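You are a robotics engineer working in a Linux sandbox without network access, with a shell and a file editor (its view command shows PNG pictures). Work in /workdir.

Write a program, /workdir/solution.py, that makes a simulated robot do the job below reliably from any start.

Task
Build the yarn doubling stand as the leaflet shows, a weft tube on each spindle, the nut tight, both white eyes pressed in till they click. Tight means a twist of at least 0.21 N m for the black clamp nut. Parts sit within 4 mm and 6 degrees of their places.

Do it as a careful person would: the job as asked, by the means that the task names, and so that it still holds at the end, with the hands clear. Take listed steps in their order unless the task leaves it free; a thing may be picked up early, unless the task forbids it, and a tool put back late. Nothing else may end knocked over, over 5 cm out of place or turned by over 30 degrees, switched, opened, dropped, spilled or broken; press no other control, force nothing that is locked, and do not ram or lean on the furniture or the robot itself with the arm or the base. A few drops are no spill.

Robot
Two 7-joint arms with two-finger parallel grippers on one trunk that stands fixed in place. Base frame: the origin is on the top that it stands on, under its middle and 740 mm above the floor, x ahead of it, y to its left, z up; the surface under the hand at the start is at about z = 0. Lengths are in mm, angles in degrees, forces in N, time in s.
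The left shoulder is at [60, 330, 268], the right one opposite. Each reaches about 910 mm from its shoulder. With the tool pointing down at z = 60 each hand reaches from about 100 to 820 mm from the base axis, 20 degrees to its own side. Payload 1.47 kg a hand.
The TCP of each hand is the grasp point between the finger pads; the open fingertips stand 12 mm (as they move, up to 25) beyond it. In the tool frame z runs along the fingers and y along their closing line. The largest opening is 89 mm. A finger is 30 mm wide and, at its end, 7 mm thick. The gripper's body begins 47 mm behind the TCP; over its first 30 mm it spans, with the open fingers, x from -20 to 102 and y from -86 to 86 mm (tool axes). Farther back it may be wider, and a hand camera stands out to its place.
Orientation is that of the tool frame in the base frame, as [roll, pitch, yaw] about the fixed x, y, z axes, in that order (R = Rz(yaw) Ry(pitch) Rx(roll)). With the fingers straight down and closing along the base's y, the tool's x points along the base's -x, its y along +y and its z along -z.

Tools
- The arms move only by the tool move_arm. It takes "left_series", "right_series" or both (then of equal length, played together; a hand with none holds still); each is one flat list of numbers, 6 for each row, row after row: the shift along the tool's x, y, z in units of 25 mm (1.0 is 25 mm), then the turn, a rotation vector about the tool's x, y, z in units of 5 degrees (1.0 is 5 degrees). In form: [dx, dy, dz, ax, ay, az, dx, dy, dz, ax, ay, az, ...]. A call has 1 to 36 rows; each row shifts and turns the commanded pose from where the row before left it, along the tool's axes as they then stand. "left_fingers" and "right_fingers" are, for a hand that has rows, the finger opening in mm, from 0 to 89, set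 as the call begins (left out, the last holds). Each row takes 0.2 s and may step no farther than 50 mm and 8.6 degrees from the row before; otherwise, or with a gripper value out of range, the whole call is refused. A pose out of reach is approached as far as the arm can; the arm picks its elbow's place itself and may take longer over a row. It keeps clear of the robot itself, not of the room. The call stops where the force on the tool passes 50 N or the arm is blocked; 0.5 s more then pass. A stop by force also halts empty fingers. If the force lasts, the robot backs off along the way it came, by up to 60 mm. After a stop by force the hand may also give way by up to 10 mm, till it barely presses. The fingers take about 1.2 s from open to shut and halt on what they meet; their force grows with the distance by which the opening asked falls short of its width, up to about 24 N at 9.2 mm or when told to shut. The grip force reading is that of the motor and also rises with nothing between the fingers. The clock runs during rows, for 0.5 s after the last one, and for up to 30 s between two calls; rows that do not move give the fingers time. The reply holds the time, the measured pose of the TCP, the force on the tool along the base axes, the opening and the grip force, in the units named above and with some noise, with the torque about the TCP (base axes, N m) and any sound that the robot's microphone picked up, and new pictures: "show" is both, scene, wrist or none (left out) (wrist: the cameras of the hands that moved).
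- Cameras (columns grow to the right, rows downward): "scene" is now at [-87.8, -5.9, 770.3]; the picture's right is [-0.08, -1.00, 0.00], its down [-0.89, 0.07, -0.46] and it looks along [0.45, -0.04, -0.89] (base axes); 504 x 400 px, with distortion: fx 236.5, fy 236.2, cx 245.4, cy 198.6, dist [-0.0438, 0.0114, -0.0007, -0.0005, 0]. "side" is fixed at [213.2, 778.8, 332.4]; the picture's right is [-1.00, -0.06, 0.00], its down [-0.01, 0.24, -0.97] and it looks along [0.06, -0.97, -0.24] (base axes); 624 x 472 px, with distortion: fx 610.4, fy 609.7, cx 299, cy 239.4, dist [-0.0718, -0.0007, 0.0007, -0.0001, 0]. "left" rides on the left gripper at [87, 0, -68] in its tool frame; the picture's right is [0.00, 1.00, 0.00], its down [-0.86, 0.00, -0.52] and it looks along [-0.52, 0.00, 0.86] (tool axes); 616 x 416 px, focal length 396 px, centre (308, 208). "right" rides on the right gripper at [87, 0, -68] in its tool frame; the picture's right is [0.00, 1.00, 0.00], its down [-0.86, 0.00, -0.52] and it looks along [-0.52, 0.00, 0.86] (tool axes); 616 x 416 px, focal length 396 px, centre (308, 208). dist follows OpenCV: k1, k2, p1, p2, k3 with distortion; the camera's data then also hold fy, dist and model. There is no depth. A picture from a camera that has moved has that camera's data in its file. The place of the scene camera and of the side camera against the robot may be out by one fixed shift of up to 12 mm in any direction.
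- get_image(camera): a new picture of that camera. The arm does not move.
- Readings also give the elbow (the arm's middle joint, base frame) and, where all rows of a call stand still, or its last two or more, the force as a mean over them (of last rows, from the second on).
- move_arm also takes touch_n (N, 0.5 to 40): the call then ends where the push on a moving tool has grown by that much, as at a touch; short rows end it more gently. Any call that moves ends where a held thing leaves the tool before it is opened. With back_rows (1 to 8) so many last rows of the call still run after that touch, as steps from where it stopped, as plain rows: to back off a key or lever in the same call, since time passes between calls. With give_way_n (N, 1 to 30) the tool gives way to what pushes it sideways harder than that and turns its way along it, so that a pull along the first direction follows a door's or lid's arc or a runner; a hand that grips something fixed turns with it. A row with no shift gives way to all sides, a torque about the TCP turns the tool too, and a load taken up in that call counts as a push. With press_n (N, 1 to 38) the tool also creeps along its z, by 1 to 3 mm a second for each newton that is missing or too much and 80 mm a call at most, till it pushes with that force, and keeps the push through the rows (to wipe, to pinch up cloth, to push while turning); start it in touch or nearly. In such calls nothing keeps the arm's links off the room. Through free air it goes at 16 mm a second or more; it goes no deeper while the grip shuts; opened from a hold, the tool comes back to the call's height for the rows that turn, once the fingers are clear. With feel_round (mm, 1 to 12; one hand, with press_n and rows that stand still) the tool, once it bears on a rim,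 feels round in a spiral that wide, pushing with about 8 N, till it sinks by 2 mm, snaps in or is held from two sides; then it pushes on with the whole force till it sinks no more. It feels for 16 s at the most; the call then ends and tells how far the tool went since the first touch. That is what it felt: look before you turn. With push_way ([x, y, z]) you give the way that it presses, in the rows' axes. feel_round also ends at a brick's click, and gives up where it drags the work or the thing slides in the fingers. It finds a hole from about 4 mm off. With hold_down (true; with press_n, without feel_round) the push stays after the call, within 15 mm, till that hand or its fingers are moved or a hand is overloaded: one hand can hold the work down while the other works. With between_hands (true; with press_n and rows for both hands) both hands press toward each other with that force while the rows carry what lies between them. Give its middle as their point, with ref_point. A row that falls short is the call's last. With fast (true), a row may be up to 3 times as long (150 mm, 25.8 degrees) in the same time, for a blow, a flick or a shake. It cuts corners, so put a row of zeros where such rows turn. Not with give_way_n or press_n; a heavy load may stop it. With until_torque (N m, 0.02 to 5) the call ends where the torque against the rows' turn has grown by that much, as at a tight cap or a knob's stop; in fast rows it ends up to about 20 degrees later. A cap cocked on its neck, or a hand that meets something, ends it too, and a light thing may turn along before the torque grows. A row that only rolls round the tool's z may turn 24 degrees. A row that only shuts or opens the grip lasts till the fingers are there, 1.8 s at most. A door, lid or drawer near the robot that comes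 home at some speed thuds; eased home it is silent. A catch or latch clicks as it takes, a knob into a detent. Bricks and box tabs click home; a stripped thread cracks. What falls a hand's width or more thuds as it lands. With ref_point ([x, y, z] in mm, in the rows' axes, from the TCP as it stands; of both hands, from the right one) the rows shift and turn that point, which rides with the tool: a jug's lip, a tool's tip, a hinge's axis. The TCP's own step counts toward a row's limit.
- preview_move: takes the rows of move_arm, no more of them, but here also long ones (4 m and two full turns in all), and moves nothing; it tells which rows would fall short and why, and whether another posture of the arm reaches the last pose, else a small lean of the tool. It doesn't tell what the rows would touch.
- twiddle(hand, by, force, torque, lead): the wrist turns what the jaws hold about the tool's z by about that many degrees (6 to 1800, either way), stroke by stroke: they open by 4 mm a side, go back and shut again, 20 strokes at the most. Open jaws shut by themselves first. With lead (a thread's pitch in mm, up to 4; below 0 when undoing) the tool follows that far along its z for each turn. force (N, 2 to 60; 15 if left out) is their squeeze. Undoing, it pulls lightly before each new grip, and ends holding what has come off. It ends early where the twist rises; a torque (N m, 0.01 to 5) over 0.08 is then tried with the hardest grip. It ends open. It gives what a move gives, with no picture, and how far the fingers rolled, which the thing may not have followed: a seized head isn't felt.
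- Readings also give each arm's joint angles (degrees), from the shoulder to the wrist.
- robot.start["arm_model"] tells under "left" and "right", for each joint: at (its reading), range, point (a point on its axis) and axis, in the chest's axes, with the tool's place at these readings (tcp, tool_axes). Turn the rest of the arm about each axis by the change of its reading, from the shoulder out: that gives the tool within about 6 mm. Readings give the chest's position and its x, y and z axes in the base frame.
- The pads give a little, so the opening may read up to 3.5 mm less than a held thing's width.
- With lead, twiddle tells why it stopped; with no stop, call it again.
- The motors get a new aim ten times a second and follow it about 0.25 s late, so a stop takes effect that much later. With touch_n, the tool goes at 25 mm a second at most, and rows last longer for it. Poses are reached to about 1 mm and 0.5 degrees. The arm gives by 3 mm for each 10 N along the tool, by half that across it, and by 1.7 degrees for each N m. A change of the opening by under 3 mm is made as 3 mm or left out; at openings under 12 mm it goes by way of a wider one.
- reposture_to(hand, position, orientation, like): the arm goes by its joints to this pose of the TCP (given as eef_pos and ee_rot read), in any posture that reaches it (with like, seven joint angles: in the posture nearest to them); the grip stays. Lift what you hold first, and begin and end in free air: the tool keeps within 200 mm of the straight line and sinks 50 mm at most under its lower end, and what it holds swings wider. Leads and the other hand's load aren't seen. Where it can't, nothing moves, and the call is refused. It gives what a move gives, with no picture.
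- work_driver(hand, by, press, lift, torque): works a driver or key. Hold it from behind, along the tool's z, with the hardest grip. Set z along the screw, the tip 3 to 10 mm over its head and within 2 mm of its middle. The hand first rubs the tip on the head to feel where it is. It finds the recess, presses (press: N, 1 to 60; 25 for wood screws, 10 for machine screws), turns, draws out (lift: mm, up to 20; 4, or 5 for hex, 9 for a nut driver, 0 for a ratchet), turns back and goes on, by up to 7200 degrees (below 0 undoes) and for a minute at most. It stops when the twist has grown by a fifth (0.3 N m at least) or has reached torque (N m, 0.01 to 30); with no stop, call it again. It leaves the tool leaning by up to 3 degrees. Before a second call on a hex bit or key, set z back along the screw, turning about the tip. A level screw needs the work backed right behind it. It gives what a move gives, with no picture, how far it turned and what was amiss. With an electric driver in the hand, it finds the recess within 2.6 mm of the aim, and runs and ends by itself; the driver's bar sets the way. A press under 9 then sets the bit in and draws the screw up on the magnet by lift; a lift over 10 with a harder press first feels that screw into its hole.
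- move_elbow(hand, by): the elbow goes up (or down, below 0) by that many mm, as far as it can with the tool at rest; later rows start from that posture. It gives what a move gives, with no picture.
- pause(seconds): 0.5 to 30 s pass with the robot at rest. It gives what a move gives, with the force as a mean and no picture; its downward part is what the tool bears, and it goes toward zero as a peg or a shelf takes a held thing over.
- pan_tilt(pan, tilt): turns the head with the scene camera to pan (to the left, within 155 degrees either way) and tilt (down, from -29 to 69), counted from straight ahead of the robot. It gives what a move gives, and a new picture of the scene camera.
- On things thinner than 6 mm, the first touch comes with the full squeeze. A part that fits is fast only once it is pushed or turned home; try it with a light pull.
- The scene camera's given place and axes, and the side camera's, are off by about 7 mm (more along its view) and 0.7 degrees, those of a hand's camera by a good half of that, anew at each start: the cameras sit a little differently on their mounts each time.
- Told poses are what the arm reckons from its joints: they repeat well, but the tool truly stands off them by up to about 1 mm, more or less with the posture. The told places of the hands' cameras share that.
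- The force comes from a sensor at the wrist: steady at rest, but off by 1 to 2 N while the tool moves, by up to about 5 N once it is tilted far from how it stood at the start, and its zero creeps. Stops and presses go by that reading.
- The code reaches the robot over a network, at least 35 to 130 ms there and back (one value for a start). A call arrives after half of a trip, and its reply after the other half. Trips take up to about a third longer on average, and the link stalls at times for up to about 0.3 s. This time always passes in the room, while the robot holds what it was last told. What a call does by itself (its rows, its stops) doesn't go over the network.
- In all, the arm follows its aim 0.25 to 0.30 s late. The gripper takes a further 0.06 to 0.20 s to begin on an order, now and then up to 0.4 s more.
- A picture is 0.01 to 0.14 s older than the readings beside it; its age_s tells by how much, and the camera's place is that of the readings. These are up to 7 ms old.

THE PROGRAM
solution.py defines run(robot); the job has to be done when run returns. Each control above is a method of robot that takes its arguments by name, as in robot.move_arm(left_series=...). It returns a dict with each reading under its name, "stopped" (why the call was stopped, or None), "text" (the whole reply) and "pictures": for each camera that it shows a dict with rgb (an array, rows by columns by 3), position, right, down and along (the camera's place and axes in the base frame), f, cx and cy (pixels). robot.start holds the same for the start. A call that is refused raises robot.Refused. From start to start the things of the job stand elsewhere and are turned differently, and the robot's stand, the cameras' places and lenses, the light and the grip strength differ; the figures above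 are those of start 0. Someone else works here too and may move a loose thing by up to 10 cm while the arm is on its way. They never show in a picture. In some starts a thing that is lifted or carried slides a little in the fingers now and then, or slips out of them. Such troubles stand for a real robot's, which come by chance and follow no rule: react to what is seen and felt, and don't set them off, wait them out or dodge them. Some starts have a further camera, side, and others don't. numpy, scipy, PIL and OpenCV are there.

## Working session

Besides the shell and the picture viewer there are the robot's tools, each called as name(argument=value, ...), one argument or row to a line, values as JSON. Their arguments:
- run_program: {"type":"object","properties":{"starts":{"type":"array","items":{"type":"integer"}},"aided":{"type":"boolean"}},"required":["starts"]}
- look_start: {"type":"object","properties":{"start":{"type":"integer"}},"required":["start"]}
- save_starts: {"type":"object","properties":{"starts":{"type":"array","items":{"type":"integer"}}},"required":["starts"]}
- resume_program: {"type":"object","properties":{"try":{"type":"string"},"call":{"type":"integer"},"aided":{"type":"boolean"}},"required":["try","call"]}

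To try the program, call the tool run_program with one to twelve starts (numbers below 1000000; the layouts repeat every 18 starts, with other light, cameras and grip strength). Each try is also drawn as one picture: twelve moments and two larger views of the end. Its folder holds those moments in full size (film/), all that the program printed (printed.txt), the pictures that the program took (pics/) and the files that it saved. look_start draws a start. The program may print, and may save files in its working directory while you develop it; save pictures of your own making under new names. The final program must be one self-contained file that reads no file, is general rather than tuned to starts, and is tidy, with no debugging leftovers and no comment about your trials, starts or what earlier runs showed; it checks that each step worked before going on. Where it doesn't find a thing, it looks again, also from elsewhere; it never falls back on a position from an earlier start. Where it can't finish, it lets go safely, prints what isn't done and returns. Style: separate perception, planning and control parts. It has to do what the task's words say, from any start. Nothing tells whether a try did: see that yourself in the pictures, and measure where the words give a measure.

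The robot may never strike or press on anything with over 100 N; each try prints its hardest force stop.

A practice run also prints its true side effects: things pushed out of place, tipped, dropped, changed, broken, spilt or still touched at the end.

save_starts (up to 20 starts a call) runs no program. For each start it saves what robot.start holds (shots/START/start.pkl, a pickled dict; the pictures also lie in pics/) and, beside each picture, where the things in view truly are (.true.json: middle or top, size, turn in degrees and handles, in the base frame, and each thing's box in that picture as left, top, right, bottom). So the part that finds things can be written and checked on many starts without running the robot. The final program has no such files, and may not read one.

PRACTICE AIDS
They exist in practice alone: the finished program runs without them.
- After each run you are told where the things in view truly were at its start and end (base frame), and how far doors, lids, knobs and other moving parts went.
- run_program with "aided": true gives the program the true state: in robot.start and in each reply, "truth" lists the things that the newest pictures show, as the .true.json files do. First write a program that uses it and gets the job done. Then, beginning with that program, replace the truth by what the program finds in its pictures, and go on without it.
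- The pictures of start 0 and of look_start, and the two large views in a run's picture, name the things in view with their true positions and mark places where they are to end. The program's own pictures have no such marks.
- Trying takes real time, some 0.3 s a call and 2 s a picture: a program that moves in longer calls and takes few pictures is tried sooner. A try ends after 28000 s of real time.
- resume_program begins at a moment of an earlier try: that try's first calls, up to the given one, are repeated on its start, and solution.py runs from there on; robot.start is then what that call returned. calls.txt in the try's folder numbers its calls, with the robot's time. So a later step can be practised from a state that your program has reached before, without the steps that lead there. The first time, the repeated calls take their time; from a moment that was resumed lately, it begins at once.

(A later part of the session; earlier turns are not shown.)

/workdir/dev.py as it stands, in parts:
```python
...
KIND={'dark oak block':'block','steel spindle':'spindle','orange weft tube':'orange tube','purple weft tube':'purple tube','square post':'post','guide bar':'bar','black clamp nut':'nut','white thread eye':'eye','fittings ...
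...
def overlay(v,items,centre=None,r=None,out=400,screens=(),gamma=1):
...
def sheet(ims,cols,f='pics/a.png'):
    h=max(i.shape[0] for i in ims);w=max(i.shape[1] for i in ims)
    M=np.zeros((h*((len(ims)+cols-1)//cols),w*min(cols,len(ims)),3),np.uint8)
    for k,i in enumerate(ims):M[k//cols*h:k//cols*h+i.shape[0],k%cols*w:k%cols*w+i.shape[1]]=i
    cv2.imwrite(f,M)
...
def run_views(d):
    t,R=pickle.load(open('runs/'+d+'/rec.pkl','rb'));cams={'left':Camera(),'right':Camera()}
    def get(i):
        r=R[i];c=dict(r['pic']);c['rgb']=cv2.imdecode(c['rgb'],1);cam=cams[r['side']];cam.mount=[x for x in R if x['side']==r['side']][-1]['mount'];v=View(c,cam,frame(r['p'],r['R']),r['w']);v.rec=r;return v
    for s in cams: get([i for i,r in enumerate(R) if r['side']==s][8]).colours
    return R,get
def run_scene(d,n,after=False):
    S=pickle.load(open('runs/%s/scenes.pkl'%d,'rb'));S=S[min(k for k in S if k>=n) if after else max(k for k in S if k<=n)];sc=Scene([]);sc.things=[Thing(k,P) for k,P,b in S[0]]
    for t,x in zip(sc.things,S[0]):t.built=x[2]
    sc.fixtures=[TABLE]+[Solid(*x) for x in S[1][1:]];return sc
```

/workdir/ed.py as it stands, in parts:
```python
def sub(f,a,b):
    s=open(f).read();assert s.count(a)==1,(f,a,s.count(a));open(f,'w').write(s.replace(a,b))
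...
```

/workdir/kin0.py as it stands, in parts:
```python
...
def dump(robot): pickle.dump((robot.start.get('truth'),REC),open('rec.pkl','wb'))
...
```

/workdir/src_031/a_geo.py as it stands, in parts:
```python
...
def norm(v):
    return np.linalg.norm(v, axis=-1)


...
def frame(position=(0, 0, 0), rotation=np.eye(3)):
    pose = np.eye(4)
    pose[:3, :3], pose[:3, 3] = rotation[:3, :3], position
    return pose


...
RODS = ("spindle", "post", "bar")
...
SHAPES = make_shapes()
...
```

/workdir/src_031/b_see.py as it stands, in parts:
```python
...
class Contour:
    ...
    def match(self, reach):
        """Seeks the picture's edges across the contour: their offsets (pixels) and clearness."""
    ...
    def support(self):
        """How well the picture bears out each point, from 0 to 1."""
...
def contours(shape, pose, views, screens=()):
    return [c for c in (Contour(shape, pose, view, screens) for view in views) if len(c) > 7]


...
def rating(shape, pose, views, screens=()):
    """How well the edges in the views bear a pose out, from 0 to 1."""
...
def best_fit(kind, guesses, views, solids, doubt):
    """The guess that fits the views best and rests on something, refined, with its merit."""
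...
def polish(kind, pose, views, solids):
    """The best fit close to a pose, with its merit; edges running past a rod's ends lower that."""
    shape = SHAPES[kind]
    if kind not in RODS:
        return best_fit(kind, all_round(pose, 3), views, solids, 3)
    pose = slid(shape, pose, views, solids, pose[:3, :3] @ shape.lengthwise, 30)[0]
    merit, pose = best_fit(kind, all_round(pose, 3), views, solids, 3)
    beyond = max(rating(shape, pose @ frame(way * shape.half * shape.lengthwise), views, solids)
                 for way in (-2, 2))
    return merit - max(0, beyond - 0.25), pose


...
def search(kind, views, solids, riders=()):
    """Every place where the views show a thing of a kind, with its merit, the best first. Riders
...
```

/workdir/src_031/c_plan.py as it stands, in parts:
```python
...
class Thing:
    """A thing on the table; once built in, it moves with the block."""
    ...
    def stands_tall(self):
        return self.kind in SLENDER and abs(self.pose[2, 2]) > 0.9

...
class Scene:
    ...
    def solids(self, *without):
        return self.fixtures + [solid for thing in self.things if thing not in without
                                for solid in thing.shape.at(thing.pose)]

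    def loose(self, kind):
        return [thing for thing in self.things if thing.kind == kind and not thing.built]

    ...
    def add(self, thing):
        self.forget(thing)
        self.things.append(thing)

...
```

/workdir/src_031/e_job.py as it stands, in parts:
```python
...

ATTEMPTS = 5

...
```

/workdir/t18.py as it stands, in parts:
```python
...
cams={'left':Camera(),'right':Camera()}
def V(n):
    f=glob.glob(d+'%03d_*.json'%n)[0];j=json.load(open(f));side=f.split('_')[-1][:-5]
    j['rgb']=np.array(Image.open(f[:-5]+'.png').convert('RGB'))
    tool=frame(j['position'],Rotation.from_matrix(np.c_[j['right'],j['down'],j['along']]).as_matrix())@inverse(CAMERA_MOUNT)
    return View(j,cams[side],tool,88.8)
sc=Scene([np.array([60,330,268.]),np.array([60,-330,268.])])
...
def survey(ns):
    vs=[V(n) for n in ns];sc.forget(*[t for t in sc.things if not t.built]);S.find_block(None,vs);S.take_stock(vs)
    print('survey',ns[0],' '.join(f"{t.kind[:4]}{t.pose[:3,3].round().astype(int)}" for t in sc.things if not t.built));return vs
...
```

View /workdir/pics/m1020b.png

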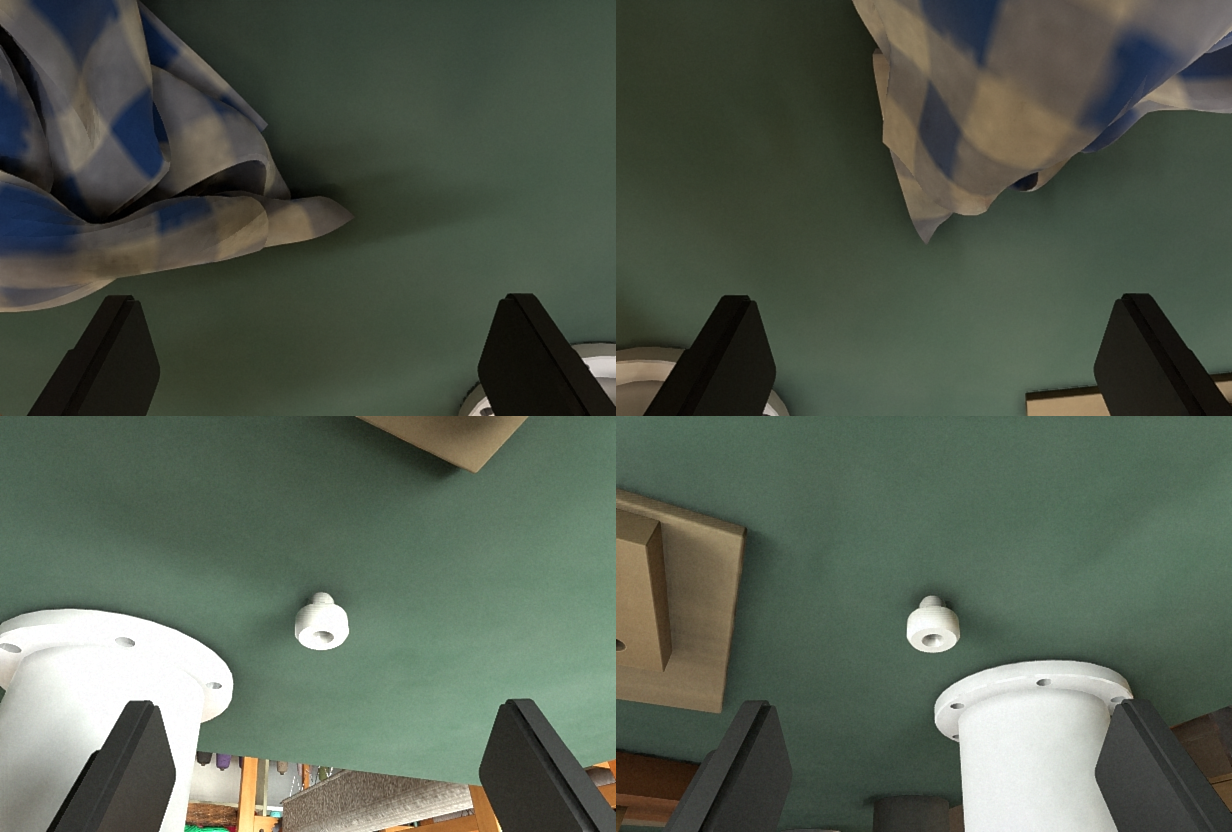

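```bash
cd /workdir && cat > t19.py <<'E'
__name__='x'
exec(open('t18.py').read())
sc.add(Thing('spindle',frame((398,-67,72)),True))
survey((216,218,220,224,226,228))
p=sc.loose('spindle')[0];so=sc.solids(p);sh=p.shape;ims=[]
pickle.dump(([(s.pose,s.half,s.round,s.bores) for s in so],p.pose,{k:(c.mount,c.table) for k,c in cams.items()}),open('c1020.pkl','wb'))
for ins in ((212,214),(232,234)):
    vs=[V(n) for n in ins]
    m1,P1=best_fit('spindle',[p.pose],vs,so,5);m2,P2=polish('spindle',P1,vs,so)
    print(P2[:3,2],m2)
    for w in(-2,0,2):
        G=P2@frame(w*sh.half*sh.lengthwise)
        print(w,G[:3,3],[(len(c),round(c.share,2),round(c.support().mean(),2),round((c.clearness/(1+(c.offset/1.4)**4)).mean(),2)) for c in contours(sh,G,vs,so)])
    for v in vs: ims.append(overlay(v,[(sh,P2@frame(w*sh.half*sh.lengthwise)) for w in(-2,0,2)],out=616,screens=so))
sheet(ims,2)
E
time python t19.py; sed -n 1,140p src/c_plan.py
```

```text
left 0.9472069152403791 [322.48 -44.65  17.16]
right 0.9416174644876961 [321.71 -44.1   17.16]
survey 216 oran[443 128  42] purp[262 166  43] fitt[ 360 -331    0] weft[345 212   0] post[ 435 -371  109] bar[ 333 -224    9] nut[ 387 -397   14] eye[ 299 -299   10] spin[293  77  26]
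[ 0.39  0.86 -0.34] 0.5692631469218276
-2 [246.13 -26.18  61.75] [(41, np.float64(0.55), np.float64(0.18), np.float64(0.17)), (60, np.float64(0.81), np.float64(0.09), np.float64(0.08))]
0 [292.65  76.76  21.28] [(82, np.float64(0.95), np.float64(0.64), np.float64(0.6)), (70, np.float64(0.95), np.float64(0.54), np.float64(0.44))]
2 [339.17 179.71 -19.18] []
[ 0.39  0.86 -0.33] 0.37770516149422684
-2 [245.41 -27.01  63.25] [(43, np.float64(0.58), np.float64(0.14), np.float64(0.14)), (47, np.float64(0.57), np.float64(0.26), np.float64(0.26))]
0 [292.49  76.13  23.93] [(85, np.float64(1.0), np.float64(0.64), np.float64(0.59)), (74, np.float64(1.0), np.float64(0.55), np.float64(0.39))]
2 [339.56 179.27 -15.38] [(19, np.float64(0.21), np.float64(0.43), np.float64(0.43)), (14, np.float64(0.17), np.float64(0.58), np.float64(0.58))]


# ======================================================================================
# Planning
# ======================================================================================

TABLE, TRUNK = box((300, 0, -50), (2000, 2000, 100)), cylinder(50, 0, 800)
SLENDER = ("spindle", "post")


class Thing:
    """A thing on the table; once built in, it moves with the block."""

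    def __init__(self, kind, pose, built=False):
        self.kind, self.shape, self.pose, self.built = kind, SHAPES[kind], pose, built

    def stands_tall(self):
        return self.kind in SLENDER and abs(self.pose[2, 2]) > 0.9

    def neck(self):
        """The point to look at: the middle, or near the top of what stands tall."""
        axis = self.pose[:3, 2]
        return self.pose[:3, 3] + axis * axis[2] * max(0, self.shape.half[2] - 25)


class Scene:
    """What is known to be on the table."""

    def __init__(self, shoulders):
        self.things, self.block = [], Thing("block", frame(rotation=turn(Z, 90)), built=True)
        self.fixtures = [TABLE, TRUNK] + [cylinder(62, 0, 330, point[:2]) for point in shoulders]

    def solids(self, *without):
        return self.fixtures + [solid for thing in self.things if thing not in without
                                for solid in thing.shape.at(thing.pose)]

    def loose(self, kind):
        return [thing for thing in self.things if thing.kind == kind and not thing.built]

    def missing(self, kind):
        return (2 if kind in ("spindle", "eye") else 1) - sum(t.kind == kind for t in self.things)

    def vacancies(self, kind, *without):
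        """The free places for a kind of part in the holders on the boards."""
        seat, spots = HOLDERS.get(kind, (None, ()))
        places = [Place(kind, seat, base, spot) for spot in spots for base in self.loose(seat.base)]
        taken = [thing.pose for thing in self.loose(kind) if thing not in without]
        return [place for place in places if all(apart(place.pose, pose) > 20 for pose in taken)]

    def add(self, thing):
        self.forget(thing)
        self.things.append(thing)

    def forget(self, *things):
        self.things = [thing for thing in self.things if thing not in things]

    def stand(self):
        """The parts that are built in."""
        return [thing for thing in self.things if thing.built and thing is not self.block]

    def move_stand(self, pose, doubt=0.0):
        """Puts the block, with all that is built on it, at a pose, unless it is about there."""
        if pose[:3, 0] @ self.block.pose[:3, 0] < 0:
            pose = pose @ frame(rotation=turn(Z, 180))
        if max(apart(pose @ frame(end), self.block.pose @ frame(end))
               for end in (PITCH * X, -PITCH * X)) > doubt:
            change = pose @ inverse(self.block.pose)
            for thing in (self.block, *self.stand()):
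                thing.pose = change @ thing.pose
        self.add(self.block)


# A part's seat: the kind of thing that carries it, the height of its middle over that one's, how
# far it slides in, after how much of that it is surely on its way, its sideways play, within what
# height it has surely met the bottom, and how far it may stand proud till screwed or pressed home.
Seat = namedtuple("Seat", "base height depth mouth play slack proud")
SEATS = {"spindle": Seat("block", 55, 22, 4, 1.2, 7, 0),
         "orange tube": Seat("spindle", -0.5, 98, 5, 2, 7, 0),
         "purple tube": Seat("spindle", -0.5, 98, 5, 2, 7, 0),
         "post": Seat("block", 95.5, 22, 4, 1.2, 7, 0),
         "bar": Seat("post", 82.5, 21, 12, 0.6, 2.6, 0),
         "nut": Seat("bar", 15.5, 10, 2, 0.7, 8.1, 5.7),
         "eye": Seat("bar", 8, 10, 3, 1.3, 6.9, 4.5)}
HOLDERS = {"spindle": (Seat("weft board", 68, 20, 4, 1.2, 7, 0), ((-40, 45), (40, 45))),
           "post": (Seat("fittings board", 108.5, 18, 4, 1.2, 7, 0), ((40, 75),)),
           "eye": (Seat("fittings board", 18, 10, 3, 1.3, 5, 0), ((10, -70), (60, -70)))}


def level(pose):
    return frame(pose[:3, 3], turn_onto(pose[:3, 2], Z) @ pose[:3, :3])


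class Place:
    """Where one part belongs: its seat, at a spot on a base, and how far the work there has got."""

    def __init__(self, kind, seat, base, spot):
        self.kind, self.seat, self.base, self.spot = kind, seat, base, spot
        self.part, self.fast = None, not seat.proud

    @property
    def pose(self):
        """Upright, and straight under the point where the part first meets its base."""
        rise = self.seat.depth - SHAPES[self.kind].half[2]
        mouth = self.base.pose @ frame((*self.spot, self.seat.height + rise))
        return shifted(level(mouth), -rise * Z)

    def height_of(self, pose):
        return pose[2, 3] - self.pose[2, 3]


def tool_down(yaw, lean=0.0):
    """Fingers down with the camera toward yaw; a lean tips the wrist away from the camera."""
    return turn(Z, yaw) @ turn(Y, -lean) @ np.diag([1.0, -1.0, -1.0])


class Kinematics:
    """One arm's joints, from the model that the robot tells."""

    def __init__(self, start, side):
        model = start["arm_model"][side]
        chest = frame(start["chest position"], np.array(start["chest axes"]).T)
        self.rest, self.limits = np.array(model["at"]), np.array(model["range"])
        self.points = carry(chest, model["point"])
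        self.axes = unit(np.array(model["axis"]) @ chest[:3, :3].T)
        self.tool = reported_pose(start, side)
        self.shoulder = self.points[0]

    def chain(self, joints):
        """The tool's pose, and a point and the axis of each joint."""
        turns = turn(self.axes * (joints - self.rest)[:, None])
        rotation, shift, points, axes = np.eye(3), np.zeros(3), [], []
        for step, point, axis in zip(turns, self.points, self.axes):
            points.append(rotation @ point + shift)
            axes.append(rotation @ axis)
            rotation = rotation @ step
            shift = points[-1] - rotation @ point
        return frame(shift, rotation) @ self.tool, np.array(points), np.array(axes)

    def heading(self, point):
        return bearing(np.asarray(point) - self.shoulder)
real	0m46.529s
user	0m46.304s
sys	0m0.228s
```

View /workdir/pics/a.png

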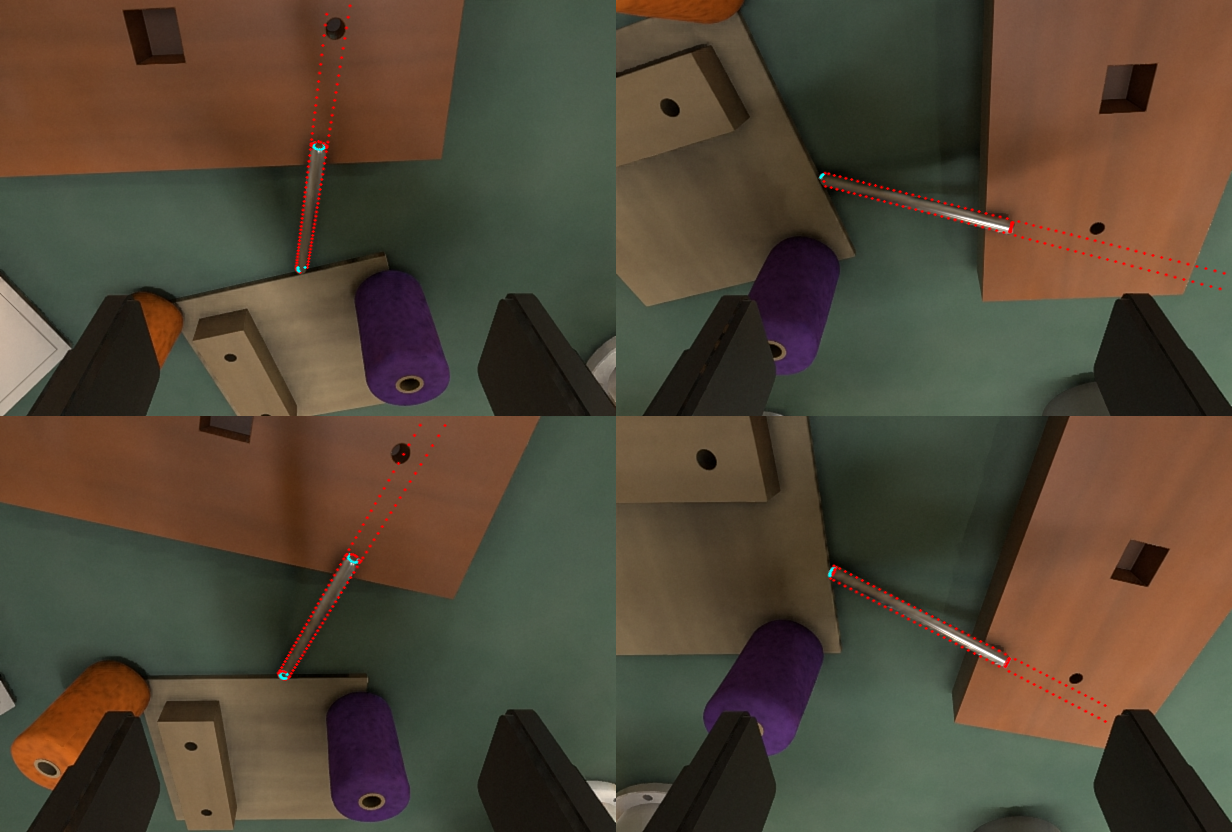

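```bash
cd /workdir && sed -n 60,80p dev.py; cat ed.py; ls -d runs/02[4-8]*; for d in runs/026*; do grep -cE '^= inspect.*(spindle|post|bar)' $d/log.txt; done; grep -hE '^= inspect.*(spindle|post|bar)' runs/02[4-8]*/log.txt | grep False | cut -c1-140
```

```text
    for t,x in zip(sc.things,S[0]):t.built=x[2]
    sc.fixtures=[TABLE]+[Solid(*x) for x in S[1][1:]];return sc
def sub(f,a,b):
    s=open(f).read();assert s.count(a)==1,(f,a,s.count(a));open(f,'w').write(s.replace(a,b))
def between(f,a,b,new):
    s=open(f).read();i=s.index(a);j=s.index(b,i) if b else len(s);open(f,'w').write(s[:i]+new+s[j:])
A,B,C,D,E=('src/'+x+'.py' for x in 'a_geo b_see c_plan d_control e_job'.split())
runs/024_start77
runs/025_start77
runs/026_start102
runs/026_start73
runs/026_start74
runs/026_start75
runs/026_start82
runs/026_start85
runs/027_start102
runs/028_start102
7
6
7
5
5
7
= inspect #46 v15 False r0.02 bar [274.6 -78.   42.8] tilt 0.7 err [-35.4  10.    0.8] tilt 0
= inspect #79 v25 False r0.03 bar [272.4 -76.2  42.3] tilt 0.3 err [-37.6  11.8   0.3] tilt 0
```

```bash
cd /workdir && sed -n 140,520p src/c_plan.py; nproc
```

```text
        return bearing(np.asarray(point) - self.shoulder)

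    def posture(self, pose):
        """Joint angles that reach a pose with the elbow up and room to spare, or None."""
        wrist = carry(pose, (0, 0, -245))
        if norm(wrist - self.shoulder) < 130:
            return None
        heading = self.heading(wrist)
        outward = turn(Z, heading) @ X
        forearm = unit(outward - 0.8 * Z)
        aside, under = pose[:3, 2] @ np.cross(Z, outward), pose[:3, 2] @ unit(-0.8 * outward - Z)
        roll = bearing((under, aside)) if pose[:3, 2] @ forearm < 0.95 else 0
        mirror = np.sign(self.axes[0, 2])
        joints = np.array([heading * mirror, -20, 0, 140, -roll * mirror, 60, 0.0])
        free = [0, 1, 3, 4, 5, 6]
        tool, _, axes = self.chain(joints)
        left = tool[:3, :3].T @ pose[:3, :3]
        twist = bearing((left[0, 0] + left[1, 1], left[1, 0] - left[0, 1]))
        joints[6] = twist * np.sign(axes[6] @ tool[:3, 2])
        for _ in range(30):
            tool, points, axes = self.chain(joints)
            error = difference(pose, tool) * (1, 1, 1, 3.5, 3.5, 3.5)
            if norm(error) < 0.3:
                joints[[4, 6]] = wrap(joints[[4, 6]])
                room = np.minimum(joints - self.limits[:, 0], self.limits[:, 1] - joints)
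                return joints if (room > (10, 5, 10, 3, 10, 5, 12)).all() else None
            slopes = np.c_[np.cross(axes, tool[:3, 3] - points), 200 * axes][free]
            step = np.degrees(np.linalg.solve(slopes @ slopes.T + 20 * np.eye(6), slopes @ error))
            joints[free] += step * min(1, 25 / abs(step).max())
        return None

    def links(self, joints):
        """Cylinders round the upper arm, the forearm and the wrist."""
        points, solids = self.chain(joints)[1], []
        for a, b, radius in ((1, 3, 70), (3, 4, 65), (4, 6, 55)):
            way = points[b] - points[a]
            solids.append(Solid(frame(points[a] + way / 2, turn_onto(Z, way)),
                                (radius, radius, norm(way) / 2 + 40), True))
        return solids


def reported_pose(reply, side):
    rotation = Rotation.from_euler("xyz", reply[side + "_ee_rot"], degrees=True).as_matrix()
    return frame(reply[side + "_eef_pos"], rotation)


class Body:
    """Points on a hand and its load in the tool's frame, each with the gap that it has to keep."""

    HAND = np.vstack([solid.skin(13) for solid in HAND_SOLIDS])

    def __init__(self, opening, load=None, spare=0.0):
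        fingers = finger_solids(opening)
        self.groups = [(np.vstack([s.skin(5) for s in fingers[0:2] + fingers[4:6]]), 0.8 + spare),
                       (np.vstack([s.skin(11) for s in fingers[2:4] + fingers[6:8]]), 4 + spare),
                       (self.HAND, 7 + spare)]
        if load is not None:
            self.groups.append((load, 0.8 + spare))
        self.balls = [(p.mean(0), norm(p - p.mean(0)).max()) for p, _ in self.groups]

    def room(self, pose, obstacles, enough=6.0):
        """The least gap to the obstacles beyond what is needed; negative where it is too small."""
        for (points, gap), (middle, radius) in zip(self.groups, self.balls):
            points, middle = carry(pose, points), carry(pose, middle)
            for solid in obstacles:
                if solid.distance(middle) < radius + gap + enough:
                    enough = min(enough, solid.distance(points).min() - gap)
                    if enough < 0:
                        return enough
        return enough

    def clears(self, poses, obstacles):
        return all(self.room(pose, obstacles, 0.0) >= 0 for pose in poses)

    def gets_down_to(self, pose, obstacles):
        return self.clears([shifted(pose, up * Z) for up in range(0, 151, 30)], obstacles)


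def leg(start, goal, step=40.0, twist=None):
    """Poses along a straight line; twist picks the way round for the turn about the tool's z."""
    swing = turn_onto(start[:3, 2], goal[:3, 2])
    roll = bearing((swing @ start[:3, :3]).T @ goal[:3, 0])
    if twist is not None:
        roll = twist + wrap(roll - twist)
    shift, swing = goal[:3, 3] - start[:3, 3], turn_vector(swing)
    count = int(np.ceil(max(norm(shift) / step, (norm(swing) + abs(roll)) / 8, 1)))
    return [frame(start[:3, 3] + s * shift, turn(swing, s) @ start[:3, :3] @ turn(Z, s * roll))
            for s in np.linspace(0, 1, count + 1)[1:]]


def route(kinematics, joints, start, goal, body, obstacles):
    """A clear way for the tool, straight or over the top, or None."""
    end = kinematics.posture(goal)
    if end is None:
        return None
    twist = (end[6] - joints[6]) * np.sign(kinematics.axes[6] @ kinematics.tool[:3, 2])
    top = max(start[2, 3], goal[2, 3])
    for height in [None, *np.arange(top, max(top + 1, 470), 30)]:
        if height is None:
            path = leg(start, goal, 30, twist)
        else:
            up, over = (shifted(pose, (height - pose[2, 3]) * Z) for pose in (start, goal))
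            path = leg(start, up, 30) + leg(up, over, 30, twist) + leg(over, goal, 30)
        if body.clears(path[1:-2], obstacles):
            return path
    return None


def plan_views(kinematics, point, body, obstacles, screens, nearest, offset):
    """Two poses of the tool from which the camera sees a point from different sides."""
    heading, chosen = kinematics.heading(point), []
    choices = itertools.product(nearest + np.array((0, 40, 90, 150, 220)), (0, -12, -24, 12, 24),
                                (-135, -90, -45, -20, 20, 45, 90, 135))
    ways = sorted((far + 3 * abs(lean) + 0.6 * abs(abs(side) - 45), far, lean, side + offset)
                  for far, lean, side in choices)
    for _, distance, lean, side in ways:
        rotation = tool_down(heading + side, lean)
        eye = point - rotation @ CAMERA_ALONG * distance
        tool = frame(eye - rotation @ CAMERA_MOUNT[:3, 3], rotation)
        if (all(angle_between(eye - point, other - point) > 30 for other, _, _ in chosen)
                and not any(solid.hides(point[None] + 0.15 * (eye - point), eye, 10)[0]
                            for solid in screens)
                and body.gets_down_to(tool, obstacles)):
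            joints = kinematics.posture(tool)
            if joints is not None:
                chosen.append((eye, joints[6], tool))
            if len(chosen) == 2:
                break
    return [tool for _, _, tool in sorted(chosen, key=lambda way: -abs(way[1]))]


class Grip:
    """How a part is held from above: its width, the level of the fingertips on it, the level up to
    which it has that width, and the turn about its axis after which it looks the same."""

    def __init__(self, width, tip, top, symmetry):
        self.width, self.tip, self.top, self.symmetry = width, tip, top, symmetry

    def spins(self):
        return [frame(rotation=turn(Z, angle)) for angle in range(0, 360, self.symmetry)]

    def tool(self, lean=0.0, aside=0.0, higher=0.0):
        """The tool's pose in the part's frame."""
        return frame((0, 0, self.tip + higher), tool_down(0, lean)) @ frame(
            (aside, 0, -fingertip(self.width)))


GRIPS = {"spindle": Grip(8, 30, 58, 15), "post": Grip(22, 50, 78, 90), "bar": Grip(28, -5, 8, 180),
         "orange tube": Grip(48, 5, 34, 15), "purple tube": Grip(48, 5, 34, 15),
         "nut": Grip(27, -3.5, 7.5, 10), "eye": Grip(22, 0, 8, 10)}

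# How a part is held so that its top stays free for the other hand: the width there, and the levels
# between which the pads may lie.
LOW_GRIPS = {"spindle": (8, -55, 12), "post": (22, -95, 15), "orange tube": (48, -34, 1),
             "purple tube": (48, -34, 1), "bar": (28, -95, -28), "nut": (27, -3.5, 2),
             "eye": (11.4, -8.5, 0)}

ASIDES = (0, -6, 6, -11, 11)    # places across the width of the pads

# A way to hold a part: to fit it, to pass it to the other hand, or to move it to a better spot.
# The tool's pose is in the part's frame.
FIT, PASS, MOVE = range(3)
Grasp = namedtuple("Grasp", "purpose tool width opening", defaults=[None])


def purchase(tool, width, low, high):
    """How much of a part's axis between two levels surely lies between the pads."""
    points = carry(inverse(tool), np.arange(low, high, 0.25)[:, None] * Z)
    return 0.25 * ((abs(points[:, 0]) < 13) & (points[:, 2] < fingertip(width) - 1)).sum()


def well_held(kind, hold, width):
    """Whether a part that is held by its top can be built in without a new grip."""
    if kind == "nut":
        error = abs(hold[:3, 3] - inverse(GRIPS[kind].tool())[:3, 3])
        return hold[2, 2] < -0.997 and (error < (2, 2, 3)).all()
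    fingers = np.vstack([solid.skin(50) for solid in finger_solids(width)])
    return kind != "eye" or carry(inverse(hold), fingers)[:, 2].min() > -3.5


def top_grasps(kind, pose):
    """Ways to take a part by its top, each with its cost."""
    grip = GRIPS[kind]
    asides = (0, -4, 4, -8, 8, -11, 11) + ((-18, 18, -28, 28) if kind == "bar" else ())
    for lean, aside, higher in itertools.product(range(-48, 49, 8), asides, (-4, -2, 0, 2, 4)):
        tool = grip.tool(lean, aside, higher)
        held = 8 if kind == "bar" else purchase(tool, grip.width, grip.tip, grip.top)
        cost = (0.6 * abs(lean) + 0.5 * abs(aside - 0.25 * lean) + 1.5 * abs(higher)
                + 30 / (held + 0.1) + (0 if well_held(kind, inverse(tool), grip.width) else 10))
        if held > 3 and pose[2, 2] > 0.4:
            yield from ((cost, Grasp(FIT, spin @ tool, grip.width)) for spin in grip.spins())


def crosswise(kind, pose):
    """The turns with which the fingers come from above and close across a part as it lies: a frame
    whose z is the part's length, the tool's turn in that frame, its lean, the width and a cost."""
    axes = frame(rotation=turn(Y, 90 if kind == "bar" else 0))
    for angle, lean in itertools.product(range(0, 360, min(GRIPS[kind].symmetry, 90)),
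                                         range(-170, 181, 10)):
        slant = pose[2, :3] @ axes[:3, :3] @ tool_down(angle, lean)
        width = 16 if kind == "bar" and angle % 180 else GRIPS[kind].width
        if slant[2] < -0.64:
            yield axes, tool_down(angle, lean), lean, width, 20 * (norm(slant[:2]) + abs(slant[1]))


def low_grasps(kind, pose):
    """Ways to take a part by its lower end, to hand it over."""
    narrowest, low, high = LOW_GRIPS[kind]
    ways = itertools.product(crosswise(kind, pose), ASIDES)
    for (axes, rotation, lean, width, cost), aside in ways:
        if abs(lean) < 50:
            continue
        width, across = min(width, narrowest), abs(np.sin(np.radians(lean)))
        beyond = min(width / 2 - 1.1, 6) * (across > 0.7)
        tool = frame(rotation=rotation) @ frame((aside, 0, beyond - fingertip(width)))
        pad = carry(tool, box((0, 0, fingertip(width) - 20), (30, 0, 40)).skin(1))
        top = pad[norm(pad[:, :2]) < SHAPES[kind].half[1], 2].max()
        tool = shifted(tool, (high - 0.6 - across ** 2 - top) * Z)
        held = purchase(tool, width, low, high)
        if held > 1.5:
            yield cost + 80 / held, Grasp(PASS, axes @ tool, width)


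def any_grasps(kind, pose):
    """Ways to take a part anywhere along its length."""
    grip, length = GRIPS[kind], SHAPES[kind].half.max()
    low, high = (grip.tip, grip.top) if length < 20 else (-30, 30)
    ends = (0,) if length < 50 else (0, -0.4 * length, 0.4 * length, -0.75 * length, 0.75 * length)
    for (axes, rotation, lean, width, cost), aside, share in itertools.product(
            crosswise(kind, pose), ASIDES, (0.3, 0.2, 0.1)):
        beyond = max(share * width, 2)
        tool = frame((low + high) / 2 * Z, rotation) @ frame((aside, 0, beyond - fingertip(width)))
        cost += 0.1 * abs(lean) + 40 / purchase(tool, width, low, high) + 10 / beyond
        for end in ends:
            yield cost + 0.5 * abs(end), Grasp(MOVE, axes @ shifted(tool, end * Z), width)


def pinches(kind, pose):
    """Ways to pinch a small part from above, closing in whatever direction there is room."""
    shape = SHAPES[kind]
    if shape.reach > 20:
        return
    for yaw, lean in itertools.product(range(0, 360, 12), range(-48, 49, 6)):
        rotation = tool_down(yaw, lean)
        points = carry(pose, shape.skin) @ rotation
        middle, width = rotation @ (points.min(0) + points.max(0)) / 2, round(np.ptp(points[:, 1]))
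        for aside in ASIDES:
            tool = frame(middle, rotation) @ frame((aside, 0, 4 - fingertip(width)))
            yield width + 0.5 * abs(lean) + abs(aside), Grasp(MOVE, inverse(pose) @ tool, width)


def plan_grasp(kinematics, pose, obstacles, ways, usable=bool):
    """The best of the ways to take a part that the hand has room and reach for, or None."""
    best, least, body = None, np.inf, cache(Body)
    for cost, way in sorted(ways, key=lambda way: way[0]):
        if cost >= least:
            break
        path = [pose @ way.tool @ frame((0, 0, -back)) for back in (0, 15, 35, 60)]
        shut = body(way.width).room(path[0], obstacles, 2.5) if path[0][2, 2] < -0.64 else -1
        joints = kinematics.posture(path[0]) if shut >= 0 else None
        if joints is None or abs(joints[6]) > 145 or cost + (joints[6] / 90) ** 2 >= least:
            continue
        for extra in (14, 7) if kinematics.posture(path[-1]) is not None else ():
            grasp = way._replace(opening=way.width + extra)
            room = min(shut, *(body(grasp.opening).room(p, obstacles, 2.5) for p in path))
            total = cost + (joints[6] / 90) ** 2 + 1.5 * (2.5 - room) + 0.2 * (14 - extra)
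            if (room >= 0 and total < least - 0.2
                    and body(grasp.opening).gets_down_to(path[2], obstacles) and usable(grasp)):
                best, least = grasp, total
    return best


def open_shifts(kind, pose, obstacles):
    """The shifts by which a lying part can slide, those that give it the most room first."""
    shape, rated = SHAPES[kind], []
    skin, around = carry(pose, shape.skin[::7]) + 2 * Z, pose[:3, 3] + cylinder(35, 0, 1).skin(5)
    lengthwise = bearing(pose[:3, :3] @ shape.lengthwise)
    for angle in range(0, 360, 180 if kind == "spindle" else 30):
        for distance in range(10, 161, 10):
            shift = turn(Z, lengthwise + angle) @ X * distance
            if gaps(skin + shift, obstacles).min() < -1.5 or not in_work_area(skin + shift).all():
                break
            crowding = (gaps(around + shift, obstacles) < 0).mean()
            rated.append((crowding + abs(distance - 40) / 2000, shift))
    return [shift for _, shift in sorted(rated, key=lambda way: way[0])[:10]]


def plan_slide(kinematics, kind, pose, obstacles):
    """How to slide a lying part out of a tight spot with shut fingers: the tool's pose, its shift
    from there, and whether it bears on the part's top, not pushing from behind; or None."""
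    shape, body, middle = SHAPES[kind], Body(0), pose[:3, 3]
    skin, shifts = carry(pose, shape.skin) - middle, open_shifts(kind, pose, obstacles)
    top = middle + skin[norm(skin[:, :2]) < 20, 2].max() * Z
    lengthwise = bearing(pose[:3, :3] @ shape.lengthwise)
    pushes = [(middle + ((skin @ unit(shift)).min() - 12) * unit(shift),
               tool_down(bearing(shift) + yaw, lean), shift + 5 * unit(shift), False)
              for shift in shifts for lean in (0, -16, 16) for yaw in (-90, 90)
              if kind not in RODS or abs(wrap(bearing(shift) - lengthwise, 90)) < 1]
    drags = [(top, tool_down(lengthwise + yaw), shift, True)
             for shift in shifts for yaw in range(0, 360, 90)]
    for (point, rotation, shift, on_top), aside in itertools.product(pushes + drags, ASIDES):
        tool = frame(point, rotation) @ frame((aside, 0, -fingertip(0)))
        if all(body.gets_down_to(p, obstacles) and kinematics.posture(p) is not None
               for p in [tool] + leg(tool, shifted(tool, shift), 15)):
            return tool, shift, on_top
    return None


def stand_off(part, grasp, gap):
    """The tool's pose for a grasp, drawn back till the fingertips are a gap short of the part."""
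    overlap = fingertip(18) - carry(inverse(grasp.tool), part.shape.skin)[:, 2].min()
    return part.pose @ grasp.tool @ frame((0, 0, -overlap - gap))


def plan_placing(kinematics, kind, hold, body, place, above, obstacles):
    """The turn about its axis with which a held part is best lowered to a place, or None."""
    ways = []
    for spin in GRIPS[kind].spins():
        tool = place @ spin @ inverse(hold)
        low, high = (kinematics.posture(shifted(tool, up * Z)) for up in (0, above))
        if low is not None and high is not None and body.clears([tool], obstacles):
            cost = abs(low[4:] - (0, 60, 0)).sum() + 5 * angle_between(tool[:3, 2], -Z)
            ways.append((cost, spin))
    return min(ways, key=lambda way: way[0])[1] if ways else None


def plan_handover(giver, taker, kind, held):
    """Where the giver holds a part out, high between the arms, and the taker's grasp, or None. Each
    hand keeps to its own side."""
    grip, toward = GRIPS[kind], bearing(taker.shoulder - giver.shoulder)
    between = (giver.shoulder + taker.shoulder) / 2
    taking = grip.tool(higher=max(0, LOW_GRIPS[kind][2] + 1 - grip.tip))
    body, in_the_way = Body(grip.width + 14), finger_solids(held.width + 14) + HAND_SOLIDS

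    def easiest(kinematics, part, tool):
        rated = []
        for spin in grip.spins():
            pose = part @ spin @ tool
            if pose[:3, 2] @ unit(kinematics.shoulder - between) < 0.2:
                near, far = (kinematics.posture(pose @ frame(-back * Z)) for back in (0, 80))
                if all(joints is not None and 15 < joints[5] < 115 for joints in (near, far)):
                    rated.append((abs(near[4:] - (0, 60, 0)).sum(), pose))
        return sorted(rated, key=lambda way: way[0])[:12]

    for height, yaw in itertools.product((110, 40), (0, -35, 35, -70, 70)):
        ways, middle = [], between + (330, 0, height)
        for rise, roll in itertools.product((0, 30, 60, 90), range(0, grip.symmetry, 30)):
            part = frame(middle, turn(Z, toward + yaw) @ turn(Y, 90 - rise) @ turn(Z, roll))
            ways += [(a + b, give, take) for (a, give), (b, take) in itertools.product(
                easiest(giver, part, held.tool), easiest(taker, part, taking))]
        ways.sort(key=lambda way: way[0])
        for higher, (_, give, take) in itertools.product((0, 1.5), ways):
            take = take @ frame(-higher * Z)
            if body.clears([take], [solid.at(give) for solid in in_the_way]):
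                tool = held.tool @ inverse(give) @ take
                return give, Grasp(FIT, tool, grip.width, grip.width + 14)
    return None


def resting_attitudes(kind, hold, found):
    """The turns in which to put down a held part: upright if it can stand, flat, or as found."""
    axis = SHAPES[kind].lengthwise
    held = tool_down(0) @ hold[:3, :3]
    ways = [turn_onto(held @ axis, held @ axis * (1, 1, 0)) @ held] if kind in SLENDER else []
    if kind != "spindle" and hold[2, 2] < -0.4:
        ways.insert(0, level(frame(rotation=held)))
    return [frame(rotation=turn(Z, yaw) @ way[:3, :3])
            for way in (*ways, found) for yaw in (0, 60, -60, 120, -120)]


def free_places(kinematics, obstacles, shape, attitude):
    """Poses on the table with room round them and in easy reach, the best first."""
    spots = np.array([kinematics.shoulder * (1, 1, 0) + turn(Z, heading) @ X * radius
                      for heading in range(-60, 61, 5) for radius in range(260, 421, 20)])
    shadows = spots[:, None] + carry(attitude, shape.skin[::5]) * (1, 1, 0) + 3 * Z
    room = np.min([solid.distance(shadows).min(1) for solid in obstacles if solid is not TABLE], 0)
    return [shifted(attitude, spots[i] - shape.lowest(attitude) * Z)
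            for i in np.argsort(abs(spots[:, 1]) / 20 - np.minimum(room, 60))[:20] if room[i] > 25]
2
```

```bash
cd /workdir && python - <<'E'
from ed import *
sub(B,"for way in (-2, 2))","for way in (-2.15, 2.15))")
sub(E,"ATTEMPTS = 5","ATTEMPTS = 8")
E
cat > t20.py <<'E'
exec(open('dev.py').read())
import re
from multiprocessing import Pool
def job(a):
    d,call,vi=a
    R,get=run_views(d);vs=[get(i) for i in range(vi-5,vi+1)]
    sc=run_scene(d,call,after=True);out=[]
    truth=[t for v in vs for t in v.rec['truth'] or []]
    for kind in RODS:
        loose=[t for t in sc.loose(kind) if not t.stands_tall()]
        if not loose or (kind=='bar' and call%3): continue
        so=sc.solids(*loose);sh=SHAPES[kind]
        for m,P in search(kind,vs,so):
            if m<0.15: continue
            b=[max(rating(sh,P@frame(s*w*sh.half*sh.lengthwise),vs,so) for s in(-1,1)) for w in (2,2.15)]
            err=min([norm(P[:3,3]-t['centre']) for t in truth if KIND.get(t['name'])==kind] or [999])
            out.append((err<15,kind,round(m,2),np.round(b,2).tolist(),d[4:],call))
    return out
jobs=[]
for d in sorted(glob.glob('runs/026*')):
    for l in list(filter(lambda l:l.startswith('= take_stock'),open(d+'/log.txt')))[1:]:
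        m=re.match(r'= take_stock #(\d+) v(\d+)',l);jobs.append((d[5:],int(m[1]),int(m[2])))
print(len(jobs))
with Pool(2) as p: res=sum(p.map(job,jobs),[])
for r in sorted(res): print(*r)
E
time python t20.py
```

```text
34
False bar 0.16 [0.09, 0.04] start85 132
False bar 0.17 [0.09, 0.07] start102 408
False bar 0.17 [0.15, 0.12] start82 192
False bar 0.17 [0.25, 0.21] start75 231
False bar 0.18 [0.1, 0.13] start74 306
False bar 0.18 [0.16, 0.23] start85 414
False bar 0.18 [0.17, 0.2] start75 231
False bar 0.19 [0.13, 0.1] start74 417
False bar 0.2 [0.18, 0.14] start74 306
False bar 0.21 [0.1, 0.13] start85 132
False bar 0.25 [0.37, 0.04] start85 414
False bar 0.28 [0.14, 0.11] start85 132
False bar 0.29 [0.11, 0.1] start82 192
False bar 0.34 [0.15, 0.07] start75 231
False bar 0.35 [0.11, 0.1] start74 417
False bar 0.38 [0.17, 0.17] start74 306
False bar 0.45 [0.16, 0.1] start102 408
False bar 0.48 [0.22, 0.23] start102 408
False post 0.18 [0.13, 0.1] start85 305
False post 0.22 [0.09, 0.2] start74 306
False post 0.22 [0.18, 0.09] start74 306
False post 0.23 [0.07, 0.08] start102 408
False post 0.23 [0.08, 0.14] start74 306
False post 0.26 [0.17, 0.18] start75 231
False post 0.33 [0.21, 0.06] start74 306
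False post 0.38 [0.13, 0.27] start85 305
False post 0.4 [0.12, 0.14] start85 305
False post 0.43 [0.14, 0.21] start74 306
False post 0.68 [0.22, 0.15] start85 305
False post 0.69 [0.19, 0.13] start75 231
False post 0.7 [0.12, 0.09] start102 408
False spindle 0.17 [0.45, 0.42] start102 94
False spindle 0.23 [0.57, 0.29] start102 94
False spindle 0.28 [0.17, 0.18] start74 134
False spindle 0.43 [0.13, 0.12] start85 132
False spindle 0.44 [0.21, 0.14] start102 94
True bar 0.79 [0.4, 0.07] start85 414
True bar 0.82 [0.18, 0.14] start85 132
True bar 0.88 [0.18, 0.03] start74 417
True bar 0.88 [0.28, 0.2] start82 192
True bar 0.88 [0.3, 0.08] start75 231
True bar 0.89 [0.17, 0.17] start74 306
True bar 0.91 [0.17, 0.04] start102 408
True post 0.7 [0.11, 0.09] start74 306
True post 0.72 [0.09, 0.08] start102 408
True post 0.76 [0.14, 0.12] start75 231
True spindle 0.56 [0.48, 0.32] start74 134
True spindle 0.65 [0.26, 0.2] start102 94
True spindle 0.74 [0.21, 0.12] start85 132
real	1m51.106s
user	2m49.332s
sys	0m1.247s
```

```bash
cd /workdir && python t18.py | grep -E 'measure' | cut -c1-70; cat src/[a-e]_*.py > solution.py && python lint.py && cp solution.py solution_032.py && diff solution_031.py solution.py
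```

```text
 measure 0.62 [292.76  76.45  23.33] [-0.39 -0.86  0.34] from [ 0.38  
 measure 0.6 [292.49  76.13  23.24] [-0.39 -0.86  0.34] from [ 0.38  0
 measure 0.62 [292.92  77.61  22.98] [-0.37 -0.87  0.34] from [ 0.41  
unused def run
unused run
attrs set() long [] lines 2150
788c788
<                  for way in (-2, 2))
---
>                  for way in (-2.15, 2.15))
1651c1651
< ATTEMPTS = 5
---
> ATTEMPTS = 8
```

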